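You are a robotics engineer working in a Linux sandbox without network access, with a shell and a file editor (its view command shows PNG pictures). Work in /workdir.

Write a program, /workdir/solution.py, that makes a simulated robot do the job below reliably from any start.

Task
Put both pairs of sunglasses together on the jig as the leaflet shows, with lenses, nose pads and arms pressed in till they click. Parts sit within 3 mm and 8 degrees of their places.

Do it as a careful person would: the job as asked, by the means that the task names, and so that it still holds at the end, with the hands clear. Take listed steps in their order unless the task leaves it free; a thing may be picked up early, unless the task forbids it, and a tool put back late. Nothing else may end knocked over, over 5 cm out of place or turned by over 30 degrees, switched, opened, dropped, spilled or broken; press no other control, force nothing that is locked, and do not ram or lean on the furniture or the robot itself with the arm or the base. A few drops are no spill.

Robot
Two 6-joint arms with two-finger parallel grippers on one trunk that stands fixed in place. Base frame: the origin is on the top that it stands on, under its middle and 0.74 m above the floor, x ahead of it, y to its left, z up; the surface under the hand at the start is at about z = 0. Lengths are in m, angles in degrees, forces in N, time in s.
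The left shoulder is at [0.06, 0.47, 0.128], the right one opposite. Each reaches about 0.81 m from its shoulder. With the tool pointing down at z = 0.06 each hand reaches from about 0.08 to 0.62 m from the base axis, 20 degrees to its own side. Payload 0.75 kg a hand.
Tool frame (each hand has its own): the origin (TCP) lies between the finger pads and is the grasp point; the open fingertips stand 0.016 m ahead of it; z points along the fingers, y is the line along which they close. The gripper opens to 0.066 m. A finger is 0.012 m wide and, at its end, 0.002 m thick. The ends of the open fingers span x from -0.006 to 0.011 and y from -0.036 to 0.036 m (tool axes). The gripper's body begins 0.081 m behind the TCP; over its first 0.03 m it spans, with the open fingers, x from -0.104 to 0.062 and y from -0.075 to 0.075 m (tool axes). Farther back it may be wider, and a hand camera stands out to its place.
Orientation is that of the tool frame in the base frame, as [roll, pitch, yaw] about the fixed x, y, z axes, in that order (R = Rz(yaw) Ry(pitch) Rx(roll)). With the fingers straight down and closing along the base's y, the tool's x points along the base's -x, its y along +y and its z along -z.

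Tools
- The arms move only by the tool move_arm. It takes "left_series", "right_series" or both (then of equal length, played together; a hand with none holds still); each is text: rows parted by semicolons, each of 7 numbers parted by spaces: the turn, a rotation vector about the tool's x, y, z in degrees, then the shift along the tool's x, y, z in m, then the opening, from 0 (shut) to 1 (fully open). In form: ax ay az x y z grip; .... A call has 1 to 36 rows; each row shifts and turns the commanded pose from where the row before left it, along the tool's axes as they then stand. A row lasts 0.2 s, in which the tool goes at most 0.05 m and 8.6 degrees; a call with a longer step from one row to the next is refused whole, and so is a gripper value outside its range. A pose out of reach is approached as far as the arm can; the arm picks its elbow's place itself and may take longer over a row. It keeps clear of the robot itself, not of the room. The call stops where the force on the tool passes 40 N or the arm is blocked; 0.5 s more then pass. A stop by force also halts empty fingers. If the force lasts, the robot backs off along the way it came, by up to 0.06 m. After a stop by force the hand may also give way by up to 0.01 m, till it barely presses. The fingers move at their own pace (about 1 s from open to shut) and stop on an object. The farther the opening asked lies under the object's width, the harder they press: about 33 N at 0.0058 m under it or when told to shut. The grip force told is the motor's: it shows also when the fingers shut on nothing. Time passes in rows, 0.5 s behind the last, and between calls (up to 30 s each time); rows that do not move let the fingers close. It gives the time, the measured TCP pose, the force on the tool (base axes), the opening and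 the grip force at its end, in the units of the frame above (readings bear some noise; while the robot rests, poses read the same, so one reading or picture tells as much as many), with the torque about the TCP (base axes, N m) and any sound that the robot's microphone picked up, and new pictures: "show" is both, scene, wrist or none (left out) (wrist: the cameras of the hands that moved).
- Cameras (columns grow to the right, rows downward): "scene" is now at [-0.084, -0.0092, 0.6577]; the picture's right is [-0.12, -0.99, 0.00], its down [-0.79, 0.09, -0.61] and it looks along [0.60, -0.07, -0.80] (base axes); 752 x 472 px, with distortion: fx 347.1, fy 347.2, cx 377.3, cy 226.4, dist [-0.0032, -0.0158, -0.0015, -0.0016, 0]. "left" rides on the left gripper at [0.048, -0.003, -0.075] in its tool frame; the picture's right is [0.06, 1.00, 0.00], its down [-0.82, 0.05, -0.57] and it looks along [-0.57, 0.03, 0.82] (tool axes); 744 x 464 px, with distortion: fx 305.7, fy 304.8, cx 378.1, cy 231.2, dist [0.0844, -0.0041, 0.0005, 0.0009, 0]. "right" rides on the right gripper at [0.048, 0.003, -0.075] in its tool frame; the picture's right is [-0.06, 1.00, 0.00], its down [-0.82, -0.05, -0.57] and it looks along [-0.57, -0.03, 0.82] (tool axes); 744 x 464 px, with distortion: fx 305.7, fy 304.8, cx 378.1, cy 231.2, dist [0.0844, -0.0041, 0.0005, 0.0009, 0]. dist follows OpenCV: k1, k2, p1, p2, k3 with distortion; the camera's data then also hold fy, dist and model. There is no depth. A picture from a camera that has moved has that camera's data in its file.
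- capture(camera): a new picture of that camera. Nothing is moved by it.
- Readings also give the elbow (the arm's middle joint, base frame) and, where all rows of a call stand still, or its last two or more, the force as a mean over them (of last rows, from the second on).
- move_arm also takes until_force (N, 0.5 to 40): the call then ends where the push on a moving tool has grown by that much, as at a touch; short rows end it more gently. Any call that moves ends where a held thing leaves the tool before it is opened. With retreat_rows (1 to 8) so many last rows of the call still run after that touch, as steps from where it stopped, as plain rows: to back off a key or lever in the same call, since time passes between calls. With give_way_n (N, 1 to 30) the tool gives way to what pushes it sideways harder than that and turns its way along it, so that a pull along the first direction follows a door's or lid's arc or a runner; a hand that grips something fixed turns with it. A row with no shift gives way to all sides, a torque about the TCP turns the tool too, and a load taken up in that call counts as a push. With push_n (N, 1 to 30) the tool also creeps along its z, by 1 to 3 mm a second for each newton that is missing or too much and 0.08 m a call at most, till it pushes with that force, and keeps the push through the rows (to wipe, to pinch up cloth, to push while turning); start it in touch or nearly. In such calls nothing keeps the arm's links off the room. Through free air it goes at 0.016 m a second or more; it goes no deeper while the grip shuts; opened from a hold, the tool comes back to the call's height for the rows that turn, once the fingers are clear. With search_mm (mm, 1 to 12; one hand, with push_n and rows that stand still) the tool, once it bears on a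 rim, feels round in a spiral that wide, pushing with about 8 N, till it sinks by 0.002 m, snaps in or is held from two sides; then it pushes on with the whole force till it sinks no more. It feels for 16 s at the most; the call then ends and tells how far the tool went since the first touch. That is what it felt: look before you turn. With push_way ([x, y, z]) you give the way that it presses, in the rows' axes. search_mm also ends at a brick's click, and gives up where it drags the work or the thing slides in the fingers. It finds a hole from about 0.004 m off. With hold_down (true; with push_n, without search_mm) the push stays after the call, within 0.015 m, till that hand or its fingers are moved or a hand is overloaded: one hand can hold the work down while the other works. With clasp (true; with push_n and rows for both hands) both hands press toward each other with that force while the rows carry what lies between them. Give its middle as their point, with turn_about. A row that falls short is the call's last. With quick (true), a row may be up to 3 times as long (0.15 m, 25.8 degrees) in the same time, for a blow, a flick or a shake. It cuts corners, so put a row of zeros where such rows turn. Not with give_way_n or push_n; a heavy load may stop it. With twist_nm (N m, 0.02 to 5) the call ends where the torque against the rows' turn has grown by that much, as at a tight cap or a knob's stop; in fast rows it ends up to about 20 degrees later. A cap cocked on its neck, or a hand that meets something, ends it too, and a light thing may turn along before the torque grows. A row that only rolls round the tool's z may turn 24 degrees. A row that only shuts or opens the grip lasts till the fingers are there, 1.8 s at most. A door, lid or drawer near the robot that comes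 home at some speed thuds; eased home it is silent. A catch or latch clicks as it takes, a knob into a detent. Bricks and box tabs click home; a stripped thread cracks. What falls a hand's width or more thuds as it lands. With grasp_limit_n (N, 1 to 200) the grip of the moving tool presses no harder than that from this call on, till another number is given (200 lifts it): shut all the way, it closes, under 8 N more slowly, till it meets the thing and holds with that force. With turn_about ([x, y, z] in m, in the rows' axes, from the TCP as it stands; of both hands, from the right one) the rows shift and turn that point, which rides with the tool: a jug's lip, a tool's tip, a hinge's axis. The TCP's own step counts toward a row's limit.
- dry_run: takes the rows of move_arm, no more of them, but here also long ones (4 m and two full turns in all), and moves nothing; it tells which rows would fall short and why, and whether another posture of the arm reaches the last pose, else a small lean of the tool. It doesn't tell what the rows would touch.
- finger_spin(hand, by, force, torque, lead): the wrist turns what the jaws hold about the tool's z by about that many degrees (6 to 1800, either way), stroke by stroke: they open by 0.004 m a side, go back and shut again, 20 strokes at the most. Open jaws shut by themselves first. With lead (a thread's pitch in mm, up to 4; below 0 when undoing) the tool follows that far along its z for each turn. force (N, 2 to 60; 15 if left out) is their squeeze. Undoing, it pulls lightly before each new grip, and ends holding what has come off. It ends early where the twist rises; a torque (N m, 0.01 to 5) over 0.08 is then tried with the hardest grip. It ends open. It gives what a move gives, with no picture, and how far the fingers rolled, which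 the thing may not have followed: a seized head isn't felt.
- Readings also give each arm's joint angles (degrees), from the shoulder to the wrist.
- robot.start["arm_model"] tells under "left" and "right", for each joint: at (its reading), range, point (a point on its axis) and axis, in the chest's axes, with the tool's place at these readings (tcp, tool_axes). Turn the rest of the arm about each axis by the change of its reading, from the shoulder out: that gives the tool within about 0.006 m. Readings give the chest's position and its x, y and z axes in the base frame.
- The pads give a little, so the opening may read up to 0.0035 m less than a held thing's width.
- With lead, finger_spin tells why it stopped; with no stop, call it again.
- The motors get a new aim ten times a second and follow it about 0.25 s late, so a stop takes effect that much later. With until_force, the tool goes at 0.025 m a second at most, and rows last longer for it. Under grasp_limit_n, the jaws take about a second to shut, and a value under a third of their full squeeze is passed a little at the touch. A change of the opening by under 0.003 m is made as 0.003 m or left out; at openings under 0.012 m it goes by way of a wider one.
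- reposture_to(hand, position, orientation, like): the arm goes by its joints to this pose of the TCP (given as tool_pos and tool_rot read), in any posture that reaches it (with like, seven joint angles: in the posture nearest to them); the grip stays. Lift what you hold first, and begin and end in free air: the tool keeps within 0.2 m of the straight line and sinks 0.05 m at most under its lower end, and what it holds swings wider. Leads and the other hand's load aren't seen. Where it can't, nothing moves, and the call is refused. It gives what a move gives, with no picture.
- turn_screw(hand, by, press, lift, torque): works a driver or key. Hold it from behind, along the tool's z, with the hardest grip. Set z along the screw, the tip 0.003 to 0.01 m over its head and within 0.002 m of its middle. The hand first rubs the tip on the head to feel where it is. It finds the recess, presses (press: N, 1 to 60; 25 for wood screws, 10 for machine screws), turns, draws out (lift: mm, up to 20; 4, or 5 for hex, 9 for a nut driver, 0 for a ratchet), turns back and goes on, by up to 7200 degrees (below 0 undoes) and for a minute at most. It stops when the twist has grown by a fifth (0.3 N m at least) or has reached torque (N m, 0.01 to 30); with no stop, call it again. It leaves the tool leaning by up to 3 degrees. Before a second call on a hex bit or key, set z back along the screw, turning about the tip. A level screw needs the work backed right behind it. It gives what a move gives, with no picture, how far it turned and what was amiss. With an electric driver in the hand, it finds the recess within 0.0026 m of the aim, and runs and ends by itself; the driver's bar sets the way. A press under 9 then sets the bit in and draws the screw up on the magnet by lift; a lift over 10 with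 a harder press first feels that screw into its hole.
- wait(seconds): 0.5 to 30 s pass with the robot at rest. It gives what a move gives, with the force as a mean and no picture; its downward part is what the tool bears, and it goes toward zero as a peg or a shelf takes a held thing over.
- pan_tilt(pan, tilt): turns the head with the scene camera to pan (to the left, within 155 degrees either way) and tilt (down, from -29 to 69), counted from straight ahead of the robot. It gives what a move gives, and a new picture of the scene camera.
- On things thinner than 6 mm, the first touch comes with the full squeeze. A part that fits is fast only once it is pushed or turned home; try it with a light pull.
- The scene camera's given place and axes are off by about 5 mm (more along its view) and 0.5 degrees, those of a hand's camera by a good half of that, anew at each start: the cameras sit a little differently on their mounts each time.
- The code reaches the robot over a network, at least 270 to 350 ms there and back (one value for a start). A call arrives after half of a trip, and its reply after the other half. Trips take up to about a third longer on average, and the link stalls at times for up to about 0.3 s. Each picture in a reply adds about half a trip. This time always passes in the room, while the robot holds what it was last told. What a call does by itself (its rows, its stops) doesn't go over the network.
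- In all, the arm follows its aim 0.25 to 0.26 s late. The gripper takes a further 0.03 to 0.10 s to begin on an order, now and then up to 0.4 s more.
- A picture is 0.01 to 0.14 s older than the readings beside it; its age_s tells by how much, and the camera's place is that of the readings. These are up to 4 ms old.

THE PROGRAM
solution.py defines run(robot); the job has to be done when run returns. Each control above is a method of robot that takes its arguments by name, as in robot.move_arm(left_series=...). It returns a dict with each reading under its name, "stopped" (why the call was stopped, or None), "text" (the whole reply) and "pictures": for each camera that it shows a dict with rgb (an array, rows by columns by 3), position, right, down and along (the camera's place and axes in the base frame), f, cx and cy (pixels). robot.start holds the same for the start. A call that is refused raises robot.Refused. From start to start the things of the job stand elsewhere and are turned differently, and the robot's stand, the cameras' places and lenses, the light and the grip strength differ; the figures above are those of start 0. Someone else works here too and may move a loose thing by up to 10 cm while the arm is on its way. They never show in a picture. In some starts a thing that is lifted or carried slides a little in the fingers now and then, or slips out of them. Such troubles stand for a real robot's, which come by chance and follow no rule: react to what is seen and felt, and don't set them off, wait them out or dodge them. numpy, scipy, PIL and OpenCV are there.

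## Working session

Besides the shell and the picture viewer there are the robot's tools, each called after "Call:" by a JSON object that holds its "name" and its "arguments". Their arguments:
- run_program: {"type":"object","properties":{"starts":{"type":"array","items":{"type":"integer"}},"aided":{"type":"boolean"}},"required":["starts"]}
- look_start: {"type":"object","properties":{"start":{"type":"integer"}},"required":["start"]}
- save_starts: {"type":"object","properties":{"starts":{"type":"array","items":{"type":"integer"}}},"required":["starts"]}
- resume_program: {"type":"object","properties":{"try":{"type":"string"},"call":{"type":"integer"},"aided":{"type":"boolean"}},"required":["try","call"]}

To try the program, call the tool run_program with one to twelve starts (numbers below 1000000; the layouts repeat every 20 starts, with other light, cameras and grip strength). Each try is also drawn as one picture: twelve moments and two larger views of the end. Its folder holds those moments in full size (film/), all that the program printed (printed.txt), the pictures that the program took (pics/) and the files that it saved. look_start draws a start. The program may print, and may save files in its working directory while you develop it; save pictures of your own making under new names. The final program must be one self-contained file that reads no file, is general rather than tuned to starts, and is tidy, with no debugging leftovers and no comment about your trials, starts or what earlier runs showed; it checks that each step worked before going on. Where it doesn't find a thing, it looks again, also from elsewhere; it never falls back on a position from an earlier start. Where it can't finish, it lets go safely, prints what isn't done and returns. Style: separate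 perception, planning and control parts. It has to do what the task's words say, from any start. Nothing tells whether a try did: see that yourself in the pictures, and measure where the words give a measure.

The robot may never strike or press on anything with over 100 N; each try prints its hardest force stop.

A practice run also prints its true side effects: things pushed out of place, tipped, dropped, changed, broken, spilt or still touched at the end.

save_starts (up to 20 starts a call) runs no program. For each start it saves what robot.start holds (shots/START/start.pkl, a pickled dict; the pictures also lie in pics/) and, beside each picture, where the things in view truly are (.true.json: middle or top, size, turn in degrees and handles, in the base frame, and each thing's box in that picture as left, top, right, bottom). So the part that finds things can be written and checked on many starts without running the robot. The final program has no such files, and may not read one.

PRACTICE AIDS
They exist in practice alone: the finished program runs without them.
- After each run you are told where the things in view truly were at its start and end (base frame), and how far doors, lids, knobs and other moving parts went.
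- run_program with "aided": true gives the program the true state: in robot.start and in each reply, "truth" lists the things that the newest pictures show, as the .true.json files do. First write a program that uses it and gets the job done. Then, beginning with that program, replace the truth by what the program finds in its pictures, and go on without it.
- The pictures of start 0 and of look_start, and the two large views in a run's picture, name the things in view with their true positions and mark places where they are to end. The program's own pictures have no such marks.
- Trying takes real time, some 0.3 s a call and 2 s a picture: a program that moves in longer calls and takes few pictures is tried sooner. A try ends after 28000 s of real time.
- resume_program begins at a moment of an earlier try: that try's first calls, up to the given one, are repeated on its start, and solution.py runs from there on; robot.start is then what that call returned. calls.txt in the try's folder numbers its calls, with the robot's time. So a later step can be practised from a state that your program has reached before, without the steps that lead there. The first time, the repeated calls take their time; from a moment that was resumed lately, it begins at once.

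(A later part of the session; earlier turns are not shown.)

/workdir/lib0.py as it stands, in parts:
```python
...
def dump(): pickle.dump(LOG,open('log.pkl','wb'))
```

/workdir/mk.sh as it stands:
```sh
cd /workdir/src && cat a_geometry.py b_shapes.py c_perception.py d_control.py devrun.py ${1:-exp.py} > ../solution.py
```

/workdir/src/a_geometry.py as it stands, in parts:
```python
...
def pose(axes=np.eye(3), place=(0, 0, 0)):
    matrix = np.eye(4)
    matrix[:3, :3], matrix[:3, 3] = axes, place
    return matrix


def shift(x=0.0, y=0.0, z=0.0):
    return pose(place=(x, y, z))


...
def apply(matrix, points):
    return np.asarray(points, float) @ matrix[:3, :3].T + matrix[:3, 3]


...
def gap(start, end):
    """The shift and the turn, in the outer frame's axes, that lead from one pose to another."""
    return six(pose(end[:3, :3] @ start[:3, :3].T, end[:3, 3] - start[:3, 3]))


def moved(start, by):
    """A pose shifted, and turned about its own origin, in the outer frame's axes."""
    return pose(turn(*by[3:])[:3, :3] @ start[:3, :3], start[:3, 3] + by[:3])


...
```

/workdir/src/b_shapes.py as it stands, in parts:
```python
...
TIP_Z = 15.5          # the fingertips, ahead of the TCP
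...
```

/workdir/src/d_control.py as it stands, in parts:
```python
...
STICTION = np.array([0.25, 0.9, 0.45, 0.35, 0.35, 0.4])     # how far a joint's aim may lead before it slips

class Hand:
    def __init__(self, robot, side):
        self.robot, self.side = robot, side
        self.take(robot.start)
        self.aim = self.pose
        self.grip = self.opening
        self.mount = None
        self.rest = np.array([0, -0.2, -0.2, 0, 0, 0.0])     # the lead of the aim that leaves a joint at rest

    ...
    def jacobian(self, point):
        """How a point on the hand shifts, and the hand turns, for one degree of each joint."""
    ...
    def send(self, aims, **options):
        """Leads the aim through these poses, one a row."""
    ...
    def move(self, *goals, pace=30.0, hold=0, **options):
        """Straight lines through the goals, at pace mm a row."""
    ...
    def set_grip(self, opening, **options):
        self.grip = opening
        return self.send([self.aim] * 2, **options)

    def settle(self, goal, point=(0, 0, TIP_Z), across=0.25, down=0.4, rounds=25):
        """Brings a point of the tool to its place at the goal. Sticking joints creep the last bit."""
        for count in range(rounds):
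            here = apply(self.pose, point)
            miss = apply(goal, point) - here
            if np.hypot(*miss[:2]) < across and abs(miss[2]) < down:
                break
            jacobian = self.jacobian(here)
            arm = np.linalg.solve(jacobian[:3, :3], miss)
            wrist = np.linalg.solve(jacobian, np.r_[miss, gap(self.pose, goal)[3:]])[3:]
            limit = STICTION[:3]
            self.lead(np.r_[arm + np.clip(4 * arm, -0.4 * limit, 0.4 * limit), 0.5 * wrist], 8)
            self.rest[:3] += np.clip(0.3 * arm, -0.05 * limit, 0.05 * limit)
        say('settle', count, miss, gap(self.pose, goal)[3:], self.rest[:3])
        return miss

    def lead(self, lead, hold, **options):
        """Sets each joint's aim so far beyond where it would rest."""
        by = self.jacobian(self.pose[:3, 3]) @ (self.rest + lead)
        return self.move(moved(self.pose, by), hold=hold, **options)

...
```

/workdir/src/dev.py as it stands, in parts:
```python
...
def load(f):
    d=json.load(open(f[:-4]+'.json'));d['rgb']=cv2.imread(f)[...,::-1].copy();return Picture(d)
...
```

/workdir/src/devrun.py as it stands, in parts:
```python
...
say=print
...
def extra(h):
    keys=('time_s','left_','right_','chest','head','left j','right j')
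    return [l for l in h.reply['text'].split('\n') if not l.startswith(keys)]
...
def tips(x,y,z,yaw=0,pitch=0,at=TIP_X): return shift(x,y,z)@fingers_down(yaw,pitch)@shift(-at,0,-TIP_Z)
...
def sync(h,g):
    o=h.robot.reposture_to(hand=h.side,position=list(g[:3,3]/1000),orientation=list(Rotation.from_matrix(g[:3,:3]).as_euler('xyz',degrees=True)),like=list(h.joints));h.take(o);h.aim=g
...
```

View /workdir/pics/a.png

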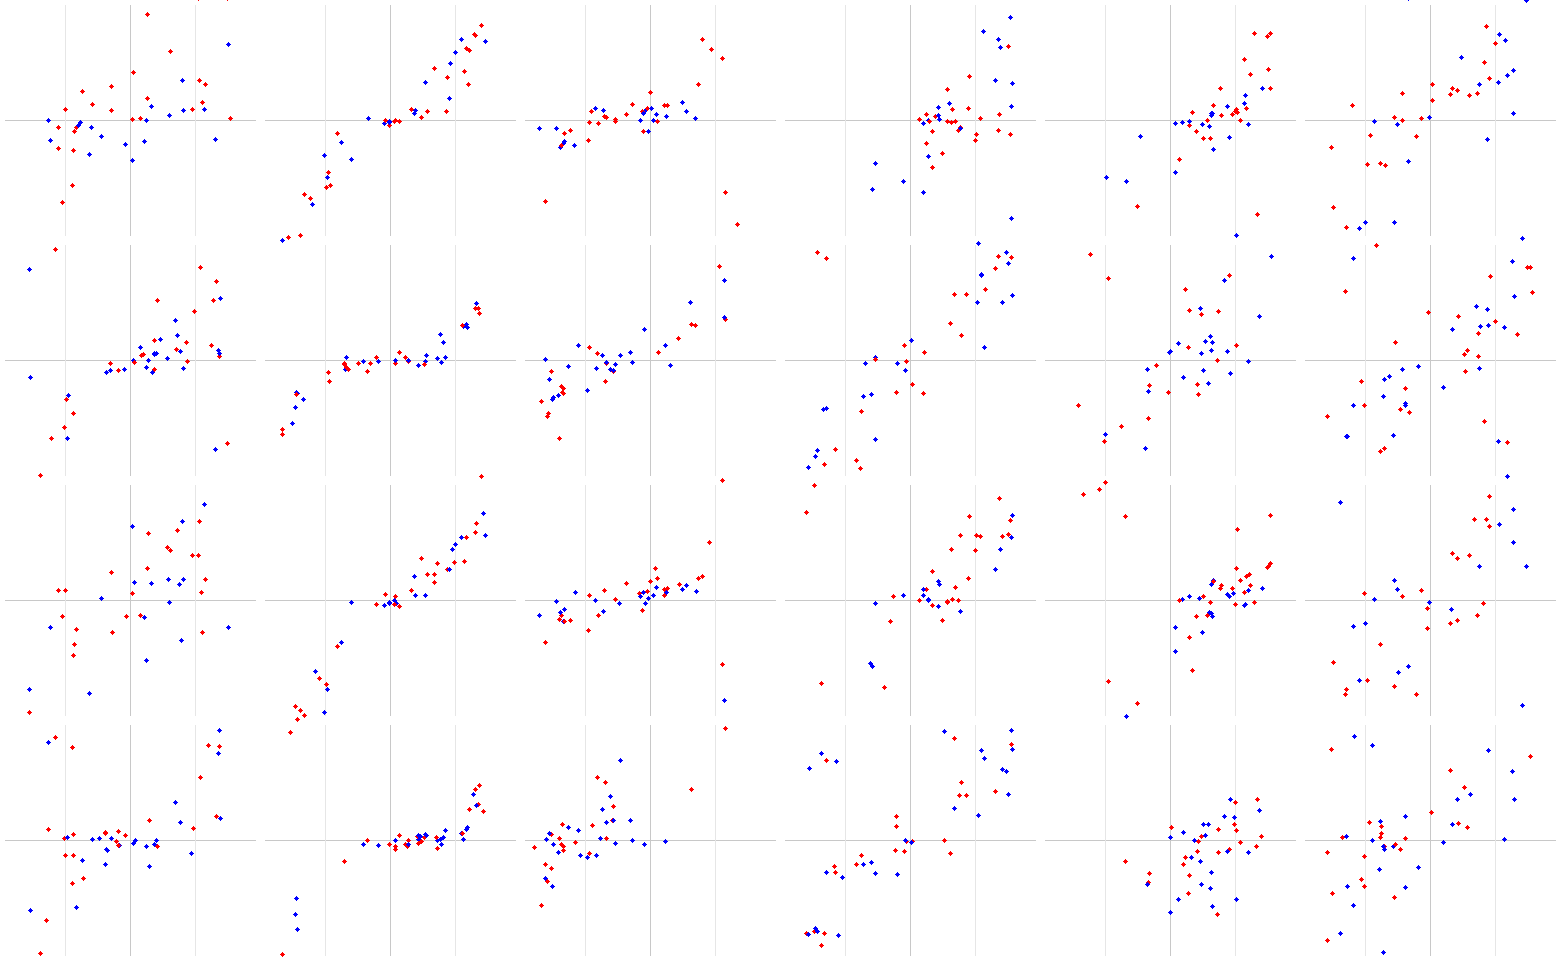

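```bash
cd /workdir && cat > t2.py <<'EOF'
for f in ['a_geometry']: exec(open('src/%s.py'%f).read())
import pickle
np.set_printoptions(precision=2,suppress=True,linewidth=190)
L=pickle.load(open(f'runs/013_start3/log.pkl','rb'))
R=[l for l in L if l['side']=='right' and l['tag']==0]
for a,l in zip(R,R[1:22]):
    tau=l['J'][:3].T@np.array(l['mf'])*180/np.pi/1000+l['J'][3:].T@np.array(l['m'])
    print('%2d'%l['n'],'daim',np.linalg.solve(l['J'],gap(a['aim'],l['aim'])),'d',np.linalg.solve(l['J'],gap(l['p0'],l['p1'])),'dq',(l['q']-a['q'])[[0,1,3,4,5,6]].round(1),'lead',np.linalg.solve(l['J'],gap(l['p1'],l['aim'])),'tau',tau)
print(R[0]['q']);print(R[0]['J'])
EOF
python t2.py
```

```text
12 daim [-0.17 -1.37 -0.76 -0.56  0.3  -0.38] d [ 0.01 -0.21 -0.12 -0.35  0.15 -0.45] dq [ 0.  -0.2 -0.1 -0.4  0.1 -0.4] lead [-0.23 -0.42 -0.6  -0.15  0.21 -0.19] tau [-0.03  1.01  0.    0.06 -0.59  0.05]
 3 daim [ 0.16 -0.87  0.27  0.54 -0.33 -0.04] d [ 0.01 -0.9   0.01  0.35 -0.17 -0.03] dq [ 0.  -0.9  0.   0.4 -0.1  0. ] lead [-0.08 -0.39 -0.35  0.04  0.05 -0.2 ] tau [ 0.03  0.27 -1.42 -0.04 -1.04  0.02]
 3 daim [ 0.14  0.77  0.33 -0.4   0.15  0.56] d [-0.02  0.   -0.02 -0.14  0.06  0.4 ] dq [ 0.   0.   0.  -0.1  0.   0.4] lead [ 0.08  0.4  -0.02 -0.22  0.15 -0.04] tau [ 0.06 -0.02  0.24  0.07  0.06  0.  ]
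 3 daim [-0.12  0.26  0.53  0.46 -0.14  0.18] d [-0.02 -0.01  0.7   0.12 -0.28  0.07] dq [ 0.   0.   0.7  0.1 -0.2  0. ] lead [-0.03  0.66 -0.18  0.12  0.28  0.07] tau [ 0.03 -0.63 -0.96 -0.05 -0.21 -0.01]
 3 daim [-0.06  0.1  -0.3  -0.37  0.04  0.46] d [-0.03  0.09 -0.08 -0.1   0.16  0.18] dq [ 0.   0.1 -0.1 -0.1  0.1  0.2] lead [-0.06  0.67 -0.41 -0.15  0.17  0.34] tau [ 0.14  0.26  1.64  0.08  0.93 -0.04]
 3 daim [-0.06  0.06  0.04  0.09  0.13 -0.85] d [ 0.    0.03 -0.08 -0.14  0.09  0.02] dq [ 0.   0.   0.  -0.2  0.   0. ] lead [-0.12  0.71 -0.29  0.07  0.2  -0.53] tau [0.05 0.06 1.18 0.08 0.75 0.03]
12 daim [-0.2  -0.47 -0.42 -0.47 -0.32  0.12] d [-0.22 -0.07 -0.21 -0.12 -0.13 -0.21] dq [-0.3  0.  -0.4 -0.1  0.  -0.2] lead [-0.1   0.31 -0.5  -0.27  0.02 -0.2 ] tau [0.08 0.58 1.34 0.09 0.68 0.01]
 3 daim [-0.28  0.11  0.61  0.67  0.06 -0.11] d [-0.2   0.03 -0.01  0.32  0.03 -0.13] dq [-0.2  0.   0.1  0.4  0.  -0.2] lead [-0.19  0.39  0.12  0.09  0.05 -0.18] tau [ 0.04 -0.52 -0.82 -0.01 -0.21  0.01]
12 daim [ 0.52  0.85 -0.54 -0.49 -0.29  0.36] d [ 0.06  0.55 -0.07 -0.1  -0.08  0.07] dq [ 0.   0.5 -0.1 -0.1 -0.1  0.1] lead [ 0.27  0.7  -0.36 -0.31 -0.16  0.1 ] tau [-0.13  0.11  1.27 -0.05  1.01  0.  ]
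12 daim [-0.61 -1.01  0.89  0.55  0.3  -0.32] d [-0.32 -0.    0.56  0.39 -0.01 -0.26] dq [-0.2  0.   0.6  0.3  0.  -0.2] lead [-0.03 -0.31 -0.04 -0.15  0.16  0.04] tau [ 0.07 -0.06 -1.27  0.02 -0.93  0.  ]
 3 daim [ 0.04  0.15 -0.69 -0.04  0.02  0.47] d [-0.01 -0.06 -0.19 -0.13  0.06  0.31] dq [ 0.   0.  -0.2 -0.1  0.   0.3] lead [ 0.02 -0.11 -0.53 -0.06  0.12  0.2 ] tau [-0.05  0.89  0.99 -0.    0.12 -0.02]
 3 daim [ 0.32  1.26  0.11 -0.33  0.37  0.05] d [ 0.06  0.46 -0.09 -0.37  0.12  0.2 ] dq [ 0.   0.4  0.  -0.4  0.1  0.2] lead [ 0.29  0.69 -0.34 -0.01  0.37  0.05] tau [-0.2  -0.    1.08 -0.06  0.76 -0.01]
 3 daim [-0.21 -1.99 -0.33  0.2  -0.18 -0.12] d [-0.07 -0.58 -0.23  0.42  0.02 -0.12] dq [-0.1 -0.5 -0.3  0.4  0.1 -0.2] lead [ 0.15 -0.71 -0.44 -0.24  0.17  0.06] tau [-0.    1.16  0.31 -0.03 -0.41  0.02]
 3 daim [ 0.09  1.77  0.23 -0.28 -0.72  0.41] d [-0.04  0.12 -0.02 -0.34 -0.74  0.  ] dq [ 0.   0.1  0.  -0.3 -0.8  0. ] lead [ 0.27  0.96 -0.22 -0.17  0.19  0.46] tau [ 0.03 -0.82 -0.49  0.05  0.21  0.  ]
 3 daim [-0.18  0.09 -0.33 -0.27  0.02 -0.75] d [-0.01  0.11  0.06 -0.13 -0.13 -0.5 ] dq [ 0.   0.1  0.  -0.1  0.  -0.5] lead [ 0.11  0.95 -0.62 -0.33  0.35  0.21] tau [ 0.14 -0.25  0.79  0.14  0.7   0.05]
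12 daim [-0.    0.24 -0.13  0.34 -0.34 -0.42] d [-0.02  0.5  -0.33 -0.01  0.05 -0.02] dq [ 0.   0.5 -0.3  0.   0.   0. ] lead [ 0.12  0.68 -0.43  0.02 -0.04 -0.19] tau [-0.05  0.39  1.86  0.01  1.18  0.01]
12 daim [-0.05 -2.17 -0.24 -0.27  0.18  0.81] d [ 0.05 -1.14  0.03 -0.06 -0.05  0.37] dq [ 0.  -1.1  0.  -0.1  0.   0.3] lead [ 0.02 -0.34 -0.71 -0.2   0.19  0.25] tau [ 0.09  0.56 -0.83 -0.01 -0.82 -0.01]
12 daim [ 0.24  0.3   1.24  0.75  0.27 -0.24] d [ 0.17 -0.04  0.88  0.37  0.16  0.12] dq [ 0.2 -0.1  0.9  0.4  0.   0.2] lead [ 0.1   0.03 -0.38  0.17  0.31 -0.11] tau [-0.08  0.15 -0.89 -0.02 -0.89  0.  ]
 3 daim [-0.08 -1.34 -0.26  0.38 -0.3  -0.16] d [-0.   -0.74 -0.06  0.42  0.01 -0.04] dq [ 0.  -0.7  0.   0.4  0.   0.1] lead [ 0.02 -0.57 -0.57  0.12 -0.01 -0.23] tau [ 0.07  1.1   0.23 -0.03 -0.47 -0.02]
12 daim [ 0.22  0.75 -0.   -0.2   0.38 -0.18] d [ 0.03 -0.04 -0.03  0.05 -0.01 -0.17] dq [ 0.  -0.1 -0.1  0.1  0.  -0.3] lead [ 0.21  0.25 -0.57 -0.13  0.39 -0.24] tau [-0.03  0.22 -0.2  -0.03 -0.23 -0.01]
12 daim [ 0.09  0.97  0.17  0.1  -0.29  0.06] d [ 0.26  0.36  0.07 -0.   -0.21 -0.04] dq [ 0.3  0.4  0.  -0.1 -0.1  0. ] lead [ 0.04  0.87 -0.47 -0.02  0.31 -0.14] tau [-0.   -0.32  0.5  -0.07  0.47 -0.02]
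[ 62.   13.    0.   83.    0.2  84.  -28. ]
[[-6.54  0.4  -1.89 -3.07 -1.64  0.  ]
 [ 3.48  0.75 -3.55  1.63 -3.09  0.  ]
 [ 0.   -7.4  -5.21 -0.   -0.    0.  ]
 [ 0.   -0.88 -0.88  0.47 -0.88  0.  ]
 [ 0.    0.47  0.47  0.88  0.47  0.  ]
 [ 1.    0.   -0.   -0.1  -0.   -1.  ]]
```

```bash
cd /workdir && cat > t2.py <<'EOF'
for f in ['a_geometry']: exec(open('src/%s.py'%f).read())
import pickle
from scipy.optimize import least_squares
np.set_printoptions(precision=2,suppress=True,linewidth=190)
DS=np.array([.25,.9,.45,.35,.35,.4])
for st in (0,3):
 L=pickle.load(open(f'runs/013_start{st}/log.pkl','rb'))
 for side,tag in (('left',0),('right',0)):
  R=[l for l in L if l['side']==side and l['tag']==tag]
  d=np.array([np.linalg.solve(l['J'],gap(l['p0'],l['p1'])) for l in R])[1:];U=np.array([l['u'] for l in R]);u=U[1:];dt=np.array([l['dt'] for l in R])[1:]
  pl=np.array([np.linalg.solve(l['J'],gap(l['p1'],l['aim'])) for l in R])[:-1]
  t=np.linspace(-1,1,len(u))
  print(st,side)
  for j in range(6):
    out=[]
    for name,X in (('own',np.zeros((len(u),0))),('cross',np.delete(u,j,1)),('prev',pl[:,[j]]),('drift',np.c_[t,t*t,t**3])):
      def f(x):
        e=u[:,j]-x[0]+X@x[4:];s=np.sign(e)*np.maximum(np.abs(e)-x[1],0)*x[3];return s+np.clip(e,-x[1],x[1])*dt*x[2]-d[:,j]
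      r=min((least_squares(f,np.r_[c*DS[j],DS[j]*.6,.05,1,np.zeros(X.shape[1])]) for c in (-1,0,1)),key=lambda r:r.cost)
      out.append('%s %.3f %s'%(name,r.fun.std(),r.x if name=='own' else r.x[4:]))
    print('  ',j,' | '.join(out))
EOF
python t2.py
```

```text
0 left
   0 own 0.104 [0.02 0.34 0.11 4.2 ] | cross 0.093 [-0.04 -0.07 -0.09 -0.09  0.02] | prev 0.108 [0.28] | drift 0.103 [-0.08  0.13  0.14]
   1 own 0.141 [ 0.04  0.31 -0.01  0.95] | cross 0.130 [ 0.1   0.07 -0.12 -0.29  0.01] | prev 0.141 [-0.03] | drift 0.141 [-0.02 -0.04  0.03]
   2 own 0.066 [-0.19  0.46  0.08  1.03] | cross 0.037 [-0.18 -0.02  0.21  0.01  0.1 ] | prev 0.060 [0.24] | drift 0.060 [-0.04  0.12  0.01]
   3 own 0.105 [ 0.24  0.02 -0.85  0.78] | cross 0.097 [ 0.04  0.   -0.02  0.15  0.1 ] | prev 0.105 [0.04] | drift 0.102 [-0.02 -0.08  0.07]
   4 own 0.075 [0.23 0.42 0.23 1.  ] | cross 0.064 [ 0.18 -0.02 -0.1  -0.11 -0.  ] | prev 0.071 [-0.36] | drift 0.062 [-0.29  0.14  0.42]
   5 own 0.199 [-0.    0.13  0.09  0.82] | cross 0.176 [-0.45 -0.02 -0.23 -0.11 -0.28] | prev 0.196 [0.19] | drift 0.193 [-0.12  0.15  0.21]
0 right
   0 own 0.063 [0.06 0.25 0.16 0.51] | cross 0.060 [-0.   -0.11  0.01  0.08 -0.01] | prev 0.062 [-0.18] | drift 0.052 [-0.32  0.06  0.43]
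   1 own 0.068 [-0.05  0.69  0.02  0.78] | cross 0.065 [-0.07 -0.05  0.   -0.19 -0.12] | prev 0.068 [-0.03] | drift 0.065 [ 0.07  0.12 -0.07]
   2 own 0.106 [-0.21  0.62  0.13  2.11] | cross 0.087 [-0.15  0.08  0.12  0.1   0.18] | prev 0.082 [-0.16] | drift 0.078 [-0.42 -0.14  0.5 ]
   3 own 0.101 [0.02 0.18 0.26 0.86] | cross 0.096 [-0.07  0.01  0.   -0.07 -0.11] | prev 0.101 [0.03] | drift 0.100 [-0.07  0.02  0.09]
   4 own 0.147 [0.08 0.13 0.23 0.89] | cross 0.132 [ 0.26 -0.04  0.09 -0.04 -0.23] | prev 0.145 [-0.24] | drift 0.123 [ 0.28 -0.22 -0.47]
   5 own 0.123 [    0.04     0.   -3278.85     0.73] | cross 0.114 [-0.04  0.04 -0.17  0.12  0.  ] | prev 0.123 [0.07] | drift 0.115 [-0.24  0.05  0.39]
3 left
   0 own 0.135 [0.03 0.04 0.14 0.62] | cross 0.121 [ 0.06 -0.02 -0.1  -0.23  0.02] | prev 0.125 [0.51] | drift 0.132 [-0.14 -0.    0.28]
   1 own 0.134 [0.15 0.4  0.1  1.  ] | cross 0.130 [-0.01  0.07  0.05 -0.05  0.09] | prev 0.133 [0.03] | drift 0.122 [-0.21  0.01  0.17]
   2 own 0.043 [-0.19  0.57  0.07  3.73] | cross 0.040 [-0.16 -0.   -0.06  0.14  0.06] | prev 0.042 [0.06] | drift 0.040 [ 0.17  0.07 -0.1 ]
   3 own 0.096 [0.12 0.18 0.16 1.14] | cross 0.083 [ 0.17 -0.02  0.08 -0.12 -0.06] | prev 0.096 [0.11] | drift 0.088 [-0.11  0.09  0.11]
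   4 own 0.078 [0.26 0.18 0.15 0.81] | cross 0.072 [-0.15 -0.07  0.06  0.04  0.  ] | prev 0.078 [0.09] | drift 0.071 [ 0.18  0.03 -0.34]
   5 own 0.212 [-0.    0.06  0.27  0.8 ] | cross 0.203 [-0.14 -0.    0.06 -0.02 -0.21] | prev 0.212 [-0.01] | drift 0.202 [-0.26 -0.1   0.42]
3 right
   0 own 0.070 [-0.01  0.14 -0.01  0.88] | cross 0.059 [-0.03 -0.03  0.08  0.05 -0.06] | prev 0.070 [-0.02] | drift 0.051 [ 0.28 -0.16 -0.44]
   1 own 0.078 [0.19 0.77 0.04 1.05] | cross 0.065 [ 0.37 -0.15  0.01  0.06 -0.01] | prev 0.078 [0.] | drift 0.053 [-0.52  0.07  0.67]
   2 own 0.117 [-0.52  0.63  0.15  1.11] | cross 0.106 [ 0.33  0.09  0.1   0.6  -0.01] | prev 0.116 [-0.1] | drift 0.091 [ 0.75 -0.07 -0.76]
   3 own 0.112 [    0.       0.   -3930.57     0.7 ] | cross 0.098 [-0.05 -0.09  0.12 -0.17  0.03] | prev 0.112 [0.01] | drift 0.095 [-0.27  0.04  0.26]
   4 own 0.111 [0.35 0.6  0.1  1.75] | cross 0.103 [ 0.21 -0.03 -0.06 -0.33 -0.22] | prev 0.108 [-0.76] | drift 0.098 [-0.4   0.02  0.24]
   5 own 0.142 [ 0.04 -0.02 -1.85  0.47] | cross 0.134 [-0.23  0.05  0.19  0.01  0.33] | prev 0.142 [-0.07] | drift 0.134 [ 0.42  0.04 -0.46]
```

```bash
cd /workdir/src && cat > exp.py <<'EOF'
def run(robot):
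    rng=np.random.default_rng(1);log=[]
    h=Hand(robot,'right');g=tips(260,-100,160,0,0);h.move(g);sync(h,g)
    J=h.jacobian(h.pose[:3,3])
    for j,amp in ((5,1.),(0,.5),(2,1.)):
        seq=list(np.r_[np.arange(0,1.01,.125),np.arange(.875,-1.01,-.125)]*amp)+list(rng.uniform(-1,1,25)*amp)
        for c in seq:
            h.move(moved(g,J[:,j]*c),hold=2);log.append((j,c,np.linalg.solve(J,gap(g,h.pose)),h.reply['right_mean force'],h.reply['right_moment'],h.reply['time_s']))
    pickle.dump(log,open('log.pkl','wb'))
EOF
sh ../mk.sh
```

```text
(no output)
```

Call:
{"name": "run_program", "arguments": {"starts": [0]}}

```text
start 0: the program ran to its end; ended at 217 s after 152 calls; force stops 0; side effects: none; picture: runs/014_start0/film.png
truly, at the start (base frame, m): tortoiseshell sunglasses front middle [0.232, 0.282, 0.026], turned -88.0 degrees; coral sunglasses front middle [0.239, -0.307, 0.026], turned -98.0 degrees; green lens middle [0.293, 0.334, 0.023], turned -88.0 degrees; green lens middle [0.297, 0.234, 0.023], turned -88.0 degrees; orange nose pad middle [0.294, 0.284, 0.025], turned -88.0 degrees; tortoiseshell sunglasses arm middle [0.338, 0.32, 0.08], turned -88.0 degrees; tortoiseshell sunglasses arm middle [0.34, 0.25, 0.08], turned -88.0 degrees; blue lens middle [0.308, -0.266, 0.023], turned -98.0 degrees; blue lens middle [0.294, -0.365, 0.023], turned -98.0 degrees; white nose pad middle [0.301, -0.316, 0.025], turned -98.0 degrees; coral sunglasses arm middle [0.35, -0.288, 0.08], turned -98.0 degrees; coral sunglasses arm middle [0.34, -0.357, 0.08], turned -98.0 degrees; sunglasses jig middle [0.35, 0.0, 0.018], turned -90.0 degrees; tortoiseshell parts board middle [0.287, 0.284, 0.022], turned -88.0 degrees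; leaflet middle [0.556, -0.084, 0.133], turned -85.0 degrees; coral parts board middle [0.293, -0.315, 0.022], turned -98.0 degrees
truly, at the end (base frame, m): tortoiseshell sunglasses front middle [0.232, 0.282, 0.026], turned -88.0 degrees; coral sunglasses front middle [0.239, -0.307, 0.026], turned -98.0 degrees; green lens middle [0.293, 0.334, 0.023], turned -88.0 degrees; green lens middle [0.297, 0.234, 0.023], turned -88.0 degrees; orange nose pad middle [0.294, 0.284, 0.025], turned -88.0 degrees; tortoiseshell sunglasses arm middle [0.338, 0.32, 0.08], turned -88.0 degrees; tortoiseshell sunglasses arm middle [0.34, 0.25, 0.08], turned -88.0 degrees; blue lens middle [0.308, -0.266, 0.023], turned -98.0 degrees; blue lens middle [0.294, -0.365, 0.023], turned -98.0 degrees; white nose pad middle [0.301, -0.316, 0.025], turned -98.0 degrees; coral sunglasses arm middle [0.35, -0.288, 0.08], turned -98.0 degrees; coral sunglasses arm middle [0.34, -0.357, 0.08], turned -98.0 degrees; sunglasses jig middle [0.35, 0.0, 0.018], turned -90.0 degrees; tortoiseshell parts board middle [0.287, 0.284, 0.022], turned -88.0 degrees; coral parts board middle [0.293, -0.315, 0.022], turned -98.0 degrees; leaflet middle [0.556, -0.084, 0.133], turned -85.0 degrees
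```

```bash
cd /workdir && cat > t2.py <<'EOF'
import pickle,numpy as np
np.set_printoptions(precision=2,suppress=True,linewidth=190)
L=pickle.load(open(f'runs/014_start0/log.pkl','rb'))
for j in (5,0,2):
    R=[l for l in L if l[0]==j];print('joint',j,'others sd',np.std([l[2] for l in R],0))
    for part in (R[:25],R[25:]):
        print(' cmd',' '.join('%5.2f'%l[1] for l in part));print(' got',' '.join('%5.2f'%l[2][j] for l in part))
EOF
python t2.py
```

```text
joint 5 others sd [0.01 0.05 0.12 0.07 0.05 0.48]
 cmd  0.00  0.12  0.25  0.38  0.50  0.62  0.75  0.88  1.00  0.88  0.75  0.62  0.50  0.38  0.25  0.12  0.00 -0.12 -0.25 -0.38 -0.50 -0.62 -0.75 -0.88 -1.00
 got  0.18  0.12  0.12  0.14  0.43  0.53  0.52  0.82  0.81  0.81  0.79  0.80  0.83  0.83  0.52  0.42  0.42 -0.02  0.01 -0.00 -0.49 -0.51 -0.51 -0.51 -0.91
 cmd  0.02  0.90 -0.71  0.90 -0.38 -0.15  0.66 -0.18  0.10 -0.94  0.51  0.08 -0.34  0.58 -0.39 -0.09 -0.73 -0.19 -0.59 -0.48  0.50 -0.44 -0.03  0.96  0.92
 got -0.12  0.72 -0.51  0.81 -0.08 -0.08  0.81  0.22  0.21 -0.69  0.60  0.30  0.00  0.50 -0.11 -0.11 -0.40 -0.11 -0.11 -0.11  0.68 -0.12 -0.12  0.91  0.91
joint 0 others sd [0.21 0.03 0.07 0.06 0.06 0.12]
 cmd  0.00  0.06  0.12  0.19  0.25  0.31  0.38  0.44  0.50  0.44  0.38  0.31  0.25  0.19  0.12  0.06  0.00 -0.06 -0.12 -0.19 -0.25 -0.31 -0.38 -0.44 -0.50
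 got  0.07  0.14  0.14  0.27  0.27  0.28  0.34  0.33  0.41  0.39  0.39  0.40  0.40  0.40  0.39  0.38  0.20  0.20  0.10 -0.02 -0.04 -0.04 -0.06 -0.25 -0.25
 cmd  0.22  0.04 -0.22 -0.34  0.47  0.02 -0.38  0.12  0.28  0.11  0.42 -0.46  0.03 -0.04 -0.44  0.14  0.35  0.09 -0.24  0.34  0.01  0.01  0.25 -0.35  0.32
 got  0.06  0.06 -0.04 -0.14  0.33  0.16 -0.32  0.01  0.13  0.12  0.27 -0.39 -0.06 -0.06 -0.16  0.09  0.24  0.25  0.08  0.21  0.21  0.21  0.24  0.06  0.44
joint 2 others sd [0.09 0.05 0.4  0.06 0.17 0.09]
 cmd  0.00  0.12  0.25  0.38  0.50  0.62  0.75  0.88  1.00  0.88  0.75  0.62  0.50  0.38  0.25  0.12  0.00 -0.12 -0.25 -0.38 -0.50 -0.62 -0.75 -0.88 -1.00
 got  0.32  0.37  0.56  0.48  0.50  0.57  0.73  0.89  1.12  1.11  1.16  1.18  1.15  1.07  0.96  0.71  0.62  0.63  0.53  0.38  0.15  0.14 -0.02 -0.12 -0.32
 cmd  0.37  0.57 -0.62  0.60 -0.62 -0.84  0.71  0.72  0.75 -0.06 -0.45 -0.99  0.29  0.44  0.67 -0.44 -0.57  0.28  0.61  0.93 -0.70 -0.04  0.79 -0.15  0.18
 got  0.09  0.62 -0.06  0.60 -0.06 -0.14  0.74  0.76  0.81  0.86  0.57  0.27  0.26  0.54  0.82  0.20  0.08  0.20  0.44  1.02 -0.20 -0.15  0.47  0.44  0.44
```

```bash
cd /workdir/src && python - <<'EOF'
s=open('d_control.py').read()
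a=s.index('    def settle(');b=s.index('    def lead(')
s=s[:a]+'''    def shake(self, goal):
        """Goes to the goal and rocks every joint to rest there, which shows where the joints rest."""
        by = self.jacobian(self.pose[:3, 3]) @ (STICTION * ROCKING)
        centre = moved(goal, self.jacobian(self.pose[:3, 3]) @ self.rest)
        self.move(centre)
        self.send([moved(centre, by * size * (-1) ** k) for k, size in enumerate(np.linspace(SH[0], SH[1], SH[2]))
                   for _ in range(2)] + [centre])
        self.rest = np.linalg.solve(self.jacobian(self.pose[:3, 3]), gap(self.pose, self.aim))

    def settle(self, goal, point=(0, 0, TIP_Z), across=0.25, down=0.4, rounds=25):
        """Brings a point of the tool to its place at the goal. Sticking joints creep the last bit."""
        limit = STICTION[:3]
        for count in range(rounds):
            here = apply(self.pose, point)
            miss = apply(goal, point) - here
            if np.hypot(*miss[:2]) < across and abs(miss[2]) < down:
                break
            jacobian = self.jacobian(here)
            arm = np.linalg.solve(jacobian[:3, :3], miss)
            slips = np.abs(arm) > PAR['slip'] * limit
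            lead = np.where(slips, arm + PAR['kin'] * limit * np.sign(arm), np.clip(PAR['G'] * arm, -PAR['sat'] * limit, PAR['sat'] * limit))
            before = self.pose
            self.lead(np.r_[lead, 0, 0, 0], 2 if slips.any() else PAR['hold'])
            TRACE.append((self.reply['time_s'], miss, arm, lead, np.linalg.solve(self.jacobian(self.pose[:3, 3]), gap(before, self.pose)), self.rest.copy()))
            self.rest[:3] += np.clip(PAR['ki'] * arm, -0.05 * limit, 0.05 * limit)
        self.rounds = count
        say('settle', count, miss, gap(self.pose, goal)[3:], self.rest[:3])
        return miss

'''+s[b:]
s=s.replace('class Hand:','''ROCKING = np.array([1, 1, -1, 1, 1, 1])
SH = [1.8, 0.4, 12]
PAR = dict(slip=0.5, kin=0.5, G=4, sat=0.65, hold=14, ki=0.2)
TRACE = []


class Hand:''')
s=s.replace("self.rest = np.array([0, -0.2, -0.2, 0, 0, 0.0])","self.rest = np.zeros(6)")
open('d_control.py','w').write(s)
EOF
cat > exp.py <<'EOF'
def run(robot):
    rng=np.random.default_rng(1)
    for side,sg in (('left',1),('right',-1)):
        h=Hand(robot,side);sync(h,tips(300,sg*200,230))
        for k in range(6):
            g=tips(rng.uniform(200,360),sg*rng.uniform(0,330),175,-sg*rng.choice([0,45,90]))
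            h.move(shift(z=30)@g);h.shake(shift(z=12)@g);r1=h.rest.copy();h.shake(shift(z=12)@g);say(side,'rest',r1,h.rest,h.joints[[0,1,3]]);t=h.reply['time_s']
            TRACE.append(None);h.settle(g);h.settle(shift(z=-2)@g);say('   time',h.reply['time_s']-t)
        h.move(tips(250,sg*300,250))
    pickle.dump(TRACE,open('log.pkl','wb'))
    h.move(tips(150,-130,150,45));h.set_grip(0);h.move(tips(150,-130,30,45));h.shake(tips(150,-130,25,45))
    h.move(tips(150,-130,-15,45),pace=3,until_force=4);say('touch',h.pose[:3,3],h.force,h.reply['stopped'],extra(h));p=h.pose
    for n in (4,10,16,24):
        h.send([h.aim]*12,push_n=n);say(n,h.reply['time_s'],gap(p,h.pose),h.force,extra(h))
        h.send([h.aim]*3);say('   after',gap(p,h.pose),h.force)
EOF
sh ../mk.sh
```

```text
(no output)
```

Call:
{"name": "run_program", "arguments": {"starts": [0]}}

```text
start 0: the program ran to its end; ended at 941 s after 367 calls; force stops 1, the hardest at 40 N; side effects: none; picture: runs/015_start0/film.png
truly, at the start (base frame, m): tortoiseshell sunglasses front middle [0.232, 0.282, 0.026], turned -88.0 degrees; coral sunglasses front middle [0.239, -0.307, 0.026], turned -98.0 degrees; green lens middle [0.293, 0.334, 0.023], turned -88.0 degrees; green lens middle [0.297, 0.234, 0.023], turned -88.0 degrees; orange nose pad middle [0.294, 0.284, 0.025], turned -88.0 degrees; tortoiseshell sunglasses arm middle [0.338, 0.32, 0.08], turned -88.0 degrees; tortoiseshell sunglasses arm middle [0.34, 0.25, 0.08], turned -88.0 degrees; blue lens middle [0.308, -0.266, 0.023], turned -98.0 degrees; blue lens middle [0.294, -0.365, 0.023], turned -98.0 degrees; white nose pad middle [0.301, -0.316, 0.025], turned -98.0 degrees; coral sunglasses arm middle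 [0.35, -0.288, 0.08], turned -98.0 degrees; coral sunglasses arm middle [0.34, -0.357, 0.08], turned -98.0 degrees; sunglasses jig middle [0.35, 0.0, 0.018], turned -90.0 degrees; tortoiseshell parts board middle [0.287, 0.284, 0.022], turned -88.0 degrees; leaflet middle [0.556, -0.084, 0.133], turned -85.0 degrees; coral parts board middle [0.293, -0.315, 0.022], turned -98.0 degrees
truly, at the end (base frame, m): tortoiseshell sunglasses front middle [0.232, 0.282, 0.026], turned -88.0 degrees; coral sunglasses front middle [0.239, -0.307, 0.026], turned -98.0 degrees; green lens middle [0.293, 0.334, 0.023], turned -88.0 degrees; green lens middle [0.297, 0.234, 0.023], turned -88.0 degrees; orange nose pad middle [0.294, 0.284, 0.025], turned -88.0 degrees; tortoiseshell sunglasses arm middle [0.338, 0.32, 0.08], turned -88.0 degrees; tortoiseshell sunglasses arm middle [0.34, 0.25, 0.08], turned -88.0 degrees; blue lens middle [0.308, -0.266, 0.023], turned -98.0 degrees; coral sunglasses arm middle [0.35, -0.288, 0.08], turned -98.0 degrees; coral sunglasses arm middle [0.34, -0.357, 0.08], turned -98.0 degrees; sunglasses jig middle [0.35, 0.0, 0.018], turned -90.0 degrees; coral parts board middle [0.293, -0.315, 0.022], turned -98.0 degrees; leaflet middle [0.556, -0.084, 0.133], turned -85.0 degrees; tortoiseshell parts board middle [0.287, 0.284, 0.022], turned -88.0 degrees
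02  0.22 -0.01] [ 1.56 -0.84 -0.31] [ 0.03 -0.85 -0.53]
   time 64.09999999999997
right rest [ 0.03 -0.99 -0.6  -0.01  0.05 -0.08] [ 0.07 -0.96 -0.46 -0.09  0.24 -0.03] [65.5 12.7 78.2]
settle 7 [-0.17 -0.11 -0.11] [ 1.56 -0.57 -0.01] [ 0.08 -0.77 -0.49]
settle 3 [ 0.19  0.04 -0.11] [ 1.77 -0.78 -0.01] [ 0.1  -0.71 -0.44]
   time 35.80000000000001
right rest [-0.03 -1.1  -0.28  0.06  0.14  0.25] [-0.05 -1.28 -0.73  0.12  0.55 -0.07] [55.3 21.1 66.6]
settle 24 [-0.07  0.32  0.33] [ 3.87 -3.91  0.5 ] [-0.1  -0.46 -0.98]
settle 14 [-0.17 -0.07  0.26] [ 5.35 -5.68  0.51] [-0.05 -0.48 -0.94]
   time 125.10000000000002
right rest [ 0.01 -0.71 -0.72  0.    0.31  0.19] [ 0.07 -0.68 -0.79 -0.01  0.04 -0.04] [27.4 -3.9 99.5]
settle 13 [-0.1  -0.11  0.19] [ 0.77 -2.05  0.32] [ 0.07 -0.65 -0.54]
settle 9 [-0.22  0.07  0.19] [ 0.7  -1.98  0.31] [ 0.02 -0.75 -0.45]
   time 81.79999999999995
right rest [ 0.13 -0.86 -0.74 -0.01  0.44  0.27] [ 0.04 -1.03 -0.49  0.13  0.36  0.07] [49.2  6.3 86.9]
settle 10 [ 0.17  0.07 -0.31] [ 1.4  -1.5   0.22] [ 0.05 -0.66 -0.57]
settle 4 [ 0.01  0.19 -0.11] [ 1.49 -2.01  0.63] [ 0.05 -0.53 -0.59]
   time 48.69999999999993
right rest [-0.15 -0.41 -0.68  0.05  0.4  -0.43] [-0.09 -0.45 -0.59  0.12  0.42 -0.18] [ 41.4 -24.9 119.3]
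settle 5 [0.1  0.01 0.08] [ 1.81 -2.2  -0.33] [-0.06 -0.41 -0.6 ]
settle 6 [ 0.03 -0.06  0.27] [ 1.91 -2.69 -0.34] [-0.11 -0.45 -0.57]
   time 39.60000000000002
touch [ 154.6 -126.9   15.7] [ 0.1  0.1 -0.7] stopped in row 12 (right hand): the force on the tool changed by as much as was asked; the commanded pose now lies on the row's line, as far along as the tool got ['stops so far: 1, the hardest at 40 N', "stopped in row 12 (right hand): the force on the tool changed by as much as was asked; the commanded pose now lies on the row's line, as far along as the tool got"]
4 925.5 [-0.1 -0.2 -0.1  0.   0.   0. ] [ 0.4 -2.9 10.1] ['stops so far: 1, the hardest at 40 N']
   after [-0.1 -0.2 -0.1  0.   0.   0. ] [-0.1 -2.1 10.7]
10 930.2 [-0.1 -0.2 -0.1  0.   0.   0. ] [-0.8 -3.1 15.2] ['stops so far: 1, the hardest at 40 N']
   after [-0.1  -0.2  -0.1   0.07 -0.07  0.  ] [-1.4 -2.8 14.1]
16 934.8 [-0.1  -0.2  -0.1   0.14 -0.   -0.  ] [-1.  -4.8 16.4] ['stops so far: 1, the hardest at 40 N']
   after [-0.1  -0.2  -0.1   0.14 -0.   -0.  ] [-0.7 -4.5 15.3]
24 939.4 [-0.1  -0.2  -0.2   0.21 -0.07  0.  ] [-2.8 -7.1 24.7] ['stops so far: 1, the hardest at 40 N']
   after [-0.1  -0.2  -0.2   0.21 -0.07  0.  ] [-2.9 -8.5 24.5]
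```

```bash
cd /workdir && cat runs/015_start0/printed.txt | cut -c1-200
```

```text
left rest [-0.14 -0.54 -0.51  0.06 -0.09  0.06] [-0.09 -0.67 -0.5   0.15 -0.03  0.  ] [ 34.7 -15.5 111.5]
settle 6 [ 0.21  0.06 -0.01] [-1.1  -1.9  -0.08] [-0.08 -0.59 -0.38]
settle 3 [ 0.12  0.2  -0.12] [-1.29 -2.3  -0.27] [-0.09 -0.49 -0.36]
   time 32.1
left rest [-0.   -0.99 -0.51  0.11  0.2   0.18] [ 0.01 -1.29 -0.18  0.01 -0.04  0.09] [51.1 23.3 62.6]
settle 8 [ 0.11 -0.17 -0.21] [-1.4  -1.2  -0.09] [-0.02 -0.95 -0.17]
settle 3 [ 0.06 -0.2   0.09] [-1.5  -1.4  -0.08] [-0.01 -0.86 -0.21]
   time 39.69999999999999
left rest [-0.1  -0.63 -0.39 -0.    0.33 -0.2 ] [-0.04 -0.46 -0.57  0.01  0.06 -0.13] [ 42.9 -13.1 109.1]
settle 3 [-0.08 -0.22  0.09] [-1.71 -1.79  0.43] [ 0.   -0.42 -0.52]
settle 2 [-0.11 -0.01  0.28] [-2.01 -2.09  0.64] [ 0.01 -0.4  -0.49]
   time 16.69999999999999
left rest [  6.06  14.92 -25.26   0.34   8.26  -8.55] [ 14.04  25.64 -45.66   1.35  16.64 -12.15] [56.  25.7 59.5]
settle 24 [-41.37 -67.23  -7.4 ] [ -1.09   0.25 -11.4 ] [ 14.36  26.77 -46.22]
settle 24 [-43.06 -66.41  -7.1 ] [ -1.01   0.18 -11.5 ] [ 14.67  27.89 -46.79]
   time 70.79999999999998
left rest [ 30.52  36.52 -42.94   2.25   2.79   1.46] [ 25.96  34.1  -48.62   1.65  10.21  -4.1 ] [41.1 12.3 80.8]
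settle 24 [ 3.71  4.02 -9.82] [  1.21 -19.91 -58.09] [ 25.74  33.99 -48.06]
settle 24 [-0.41 -0.87 -0.81] [ 13.27 -14.81  23.44] [ 26.01  34.16 -47.96]
   time 74.00000000000003
left rest [  25.61   78.47 -141.01    2.22   58.11   -3.15] [ 21.06  44.3  -77.05   1.2   27.91  -8.64] [52.5 31.  50.5]
settle 24 [-18.82 -11.08  -3.75] [  4.4  -13.66  62.08] [ 21.29  44.2  -76.49]
settle 24 [-22.1  -12.88  -5.82] [  9.9  -12.29 110.34] [ 21.6   43.55 -75.92]
   time 71.59999999999997
right rest [-0.04 -1.1  -0.58  0.12  0.16 -0.23] [ 0.11 -1.14 -0.61 -0.03  0.07  0.02] [63.2 25.1 59.6]
settle 15 [ 0.1  -0.04  0.39] [ 1.34 -0.78 -0.21] [ 0.02 -0.92 -0.49]
settle 3 [ 0.02  0.22 -0.01] [ 1.56 -0.84 -0.31] [ 0.03 -0.85 -0.53]
   time 64.09999999999997
right rest [ 0.03 -0.99 -0.6  -0.01  0.05 -0.08] [ 0.07 -0.96 -0.46 -0.09  0.24 -0.03] [65.5 12.7 78.2]
settle 7 [-0.17 -0.11 -0.11] [ 1.56 -0.57 -0.01] [ 0.08 -0.77 -0.49]
settle 3 [ 0.19  0.04 -0.11] [ 1.77 -0.78 -0.01] [ 0.1  -0.71 -0.44]
   time 35.80000000000001
right rest [-0.03 -1.1  -0.28  0.06  0.14  0.25] [-0.05 -1.28 -0.73  0.12  0.55 -0.07] [55.3 21.1 66.6]
settle 24 [-0.07  0.32  0.33] [ 3.87 -3.91  0.5 ] [-0.1  -0.46 -0.98]
settle 14 [-0.17 -0.07  0.26] [ 5.35 -5.68  0.51] [-0.05 -0.48 -0.94]
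   time 125.10000000000002
right rest [ 0.01 -0.71 -0.72  0.    0.31  0.19] [ 0.07 -0.68 -0.79 -0.01  0.04 -0.04] [27.4 -3.9 99.5]
settle 13 [-0.1  -0.11  0.19] [ 0.77 -2.05  0.32] [ 0.07 -0.65 -0.54]
settle 9 [-0.22  0.07  0.19] [ 0.7  -1.98  0.31] [ 0.02 -0.75 -0.45]
   time 81.79999999999995
right rest [ 0.13 -0.86 -0.74 -0.01  0.44  0.27] [ 0.04 -1.03 -0.49  0.13  0.36  0.07] [49.2  6.3 86.9]
settle 10 [ 0.17  0.07 -0.31] [ 1.4  -1.5   0.22] [ 0.05 -0.66 -0.57]
settle 4 [ 0.01  0.19 -0.11] [ 1.49 -2.01  0.63] [ 0.05 -0.53 -0.59]
   time 48.69999999999993
right rest [-0.15 -0.41 -0.68  0.05  0.4  -0.43] [-0.09 -0.45 -0.59  0.12  0.42 -0.18] [ 41.4 -24.9 119.3]
settle 5 [0.1  0.01 0.08] [ 1.81 -2.2  -0.33] [-0.06 -0.41 -0.6 ]
settle 6 [ 0.03 -0.06  0.27] [ 1.91 -2.69 -0.34] [-0.11 -0.45 -0.57]
   time 39.60000000000002
touch [ 154.6 -126.9   15.7] [ 0.1  0.1 -0.7] stopped in row 12 (right hand): the force on the tool changed by as much as was asked; the commanded pose now lies on the row's line, as far along as the 
4 925.5 [-0.1 -0.2 -0.1  0.   0.   0. ] [ 0.4 -2.9 10.1] ['stops so far: 1, the hardest at 40 N']
   after [-0.1 -0.2 -0.1  0.   0.   0. ] [-0.1 -2.1 10.7]
10 930.2 [-0.1 -0.2 -0.1  0.   0.   0. ] [-0.8 -3.1 15.2] ['stops so far: 1, the hardest at 40 N']
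   after [-0.1  -0.2  -0.1   0.07 -0.07  0.  ] [-1.4 -2.8 14.1]
16 934.8 [-0.1  -0.2  -0.1   0.14 -0.   -0.  ] [-1.  -4.8 16.4] ['stops so far: 1, the hardest at 40 N']
   after [-0.1  -0.2  -0.1   0.14 -0.   -0.  ] [-0.7 -4.5 15.3]
24 939.4 [-0.1  -0.2  -0.2   0.21 -0.07  0.  ] [-2.8 -7.1 24.7] ['stops so far: 1, the hardest at 40 N']
   after [-0.1  -0.2  -0.2   0.21 -0.07  0.  ] [-2.9 -8.5 24.5]
```

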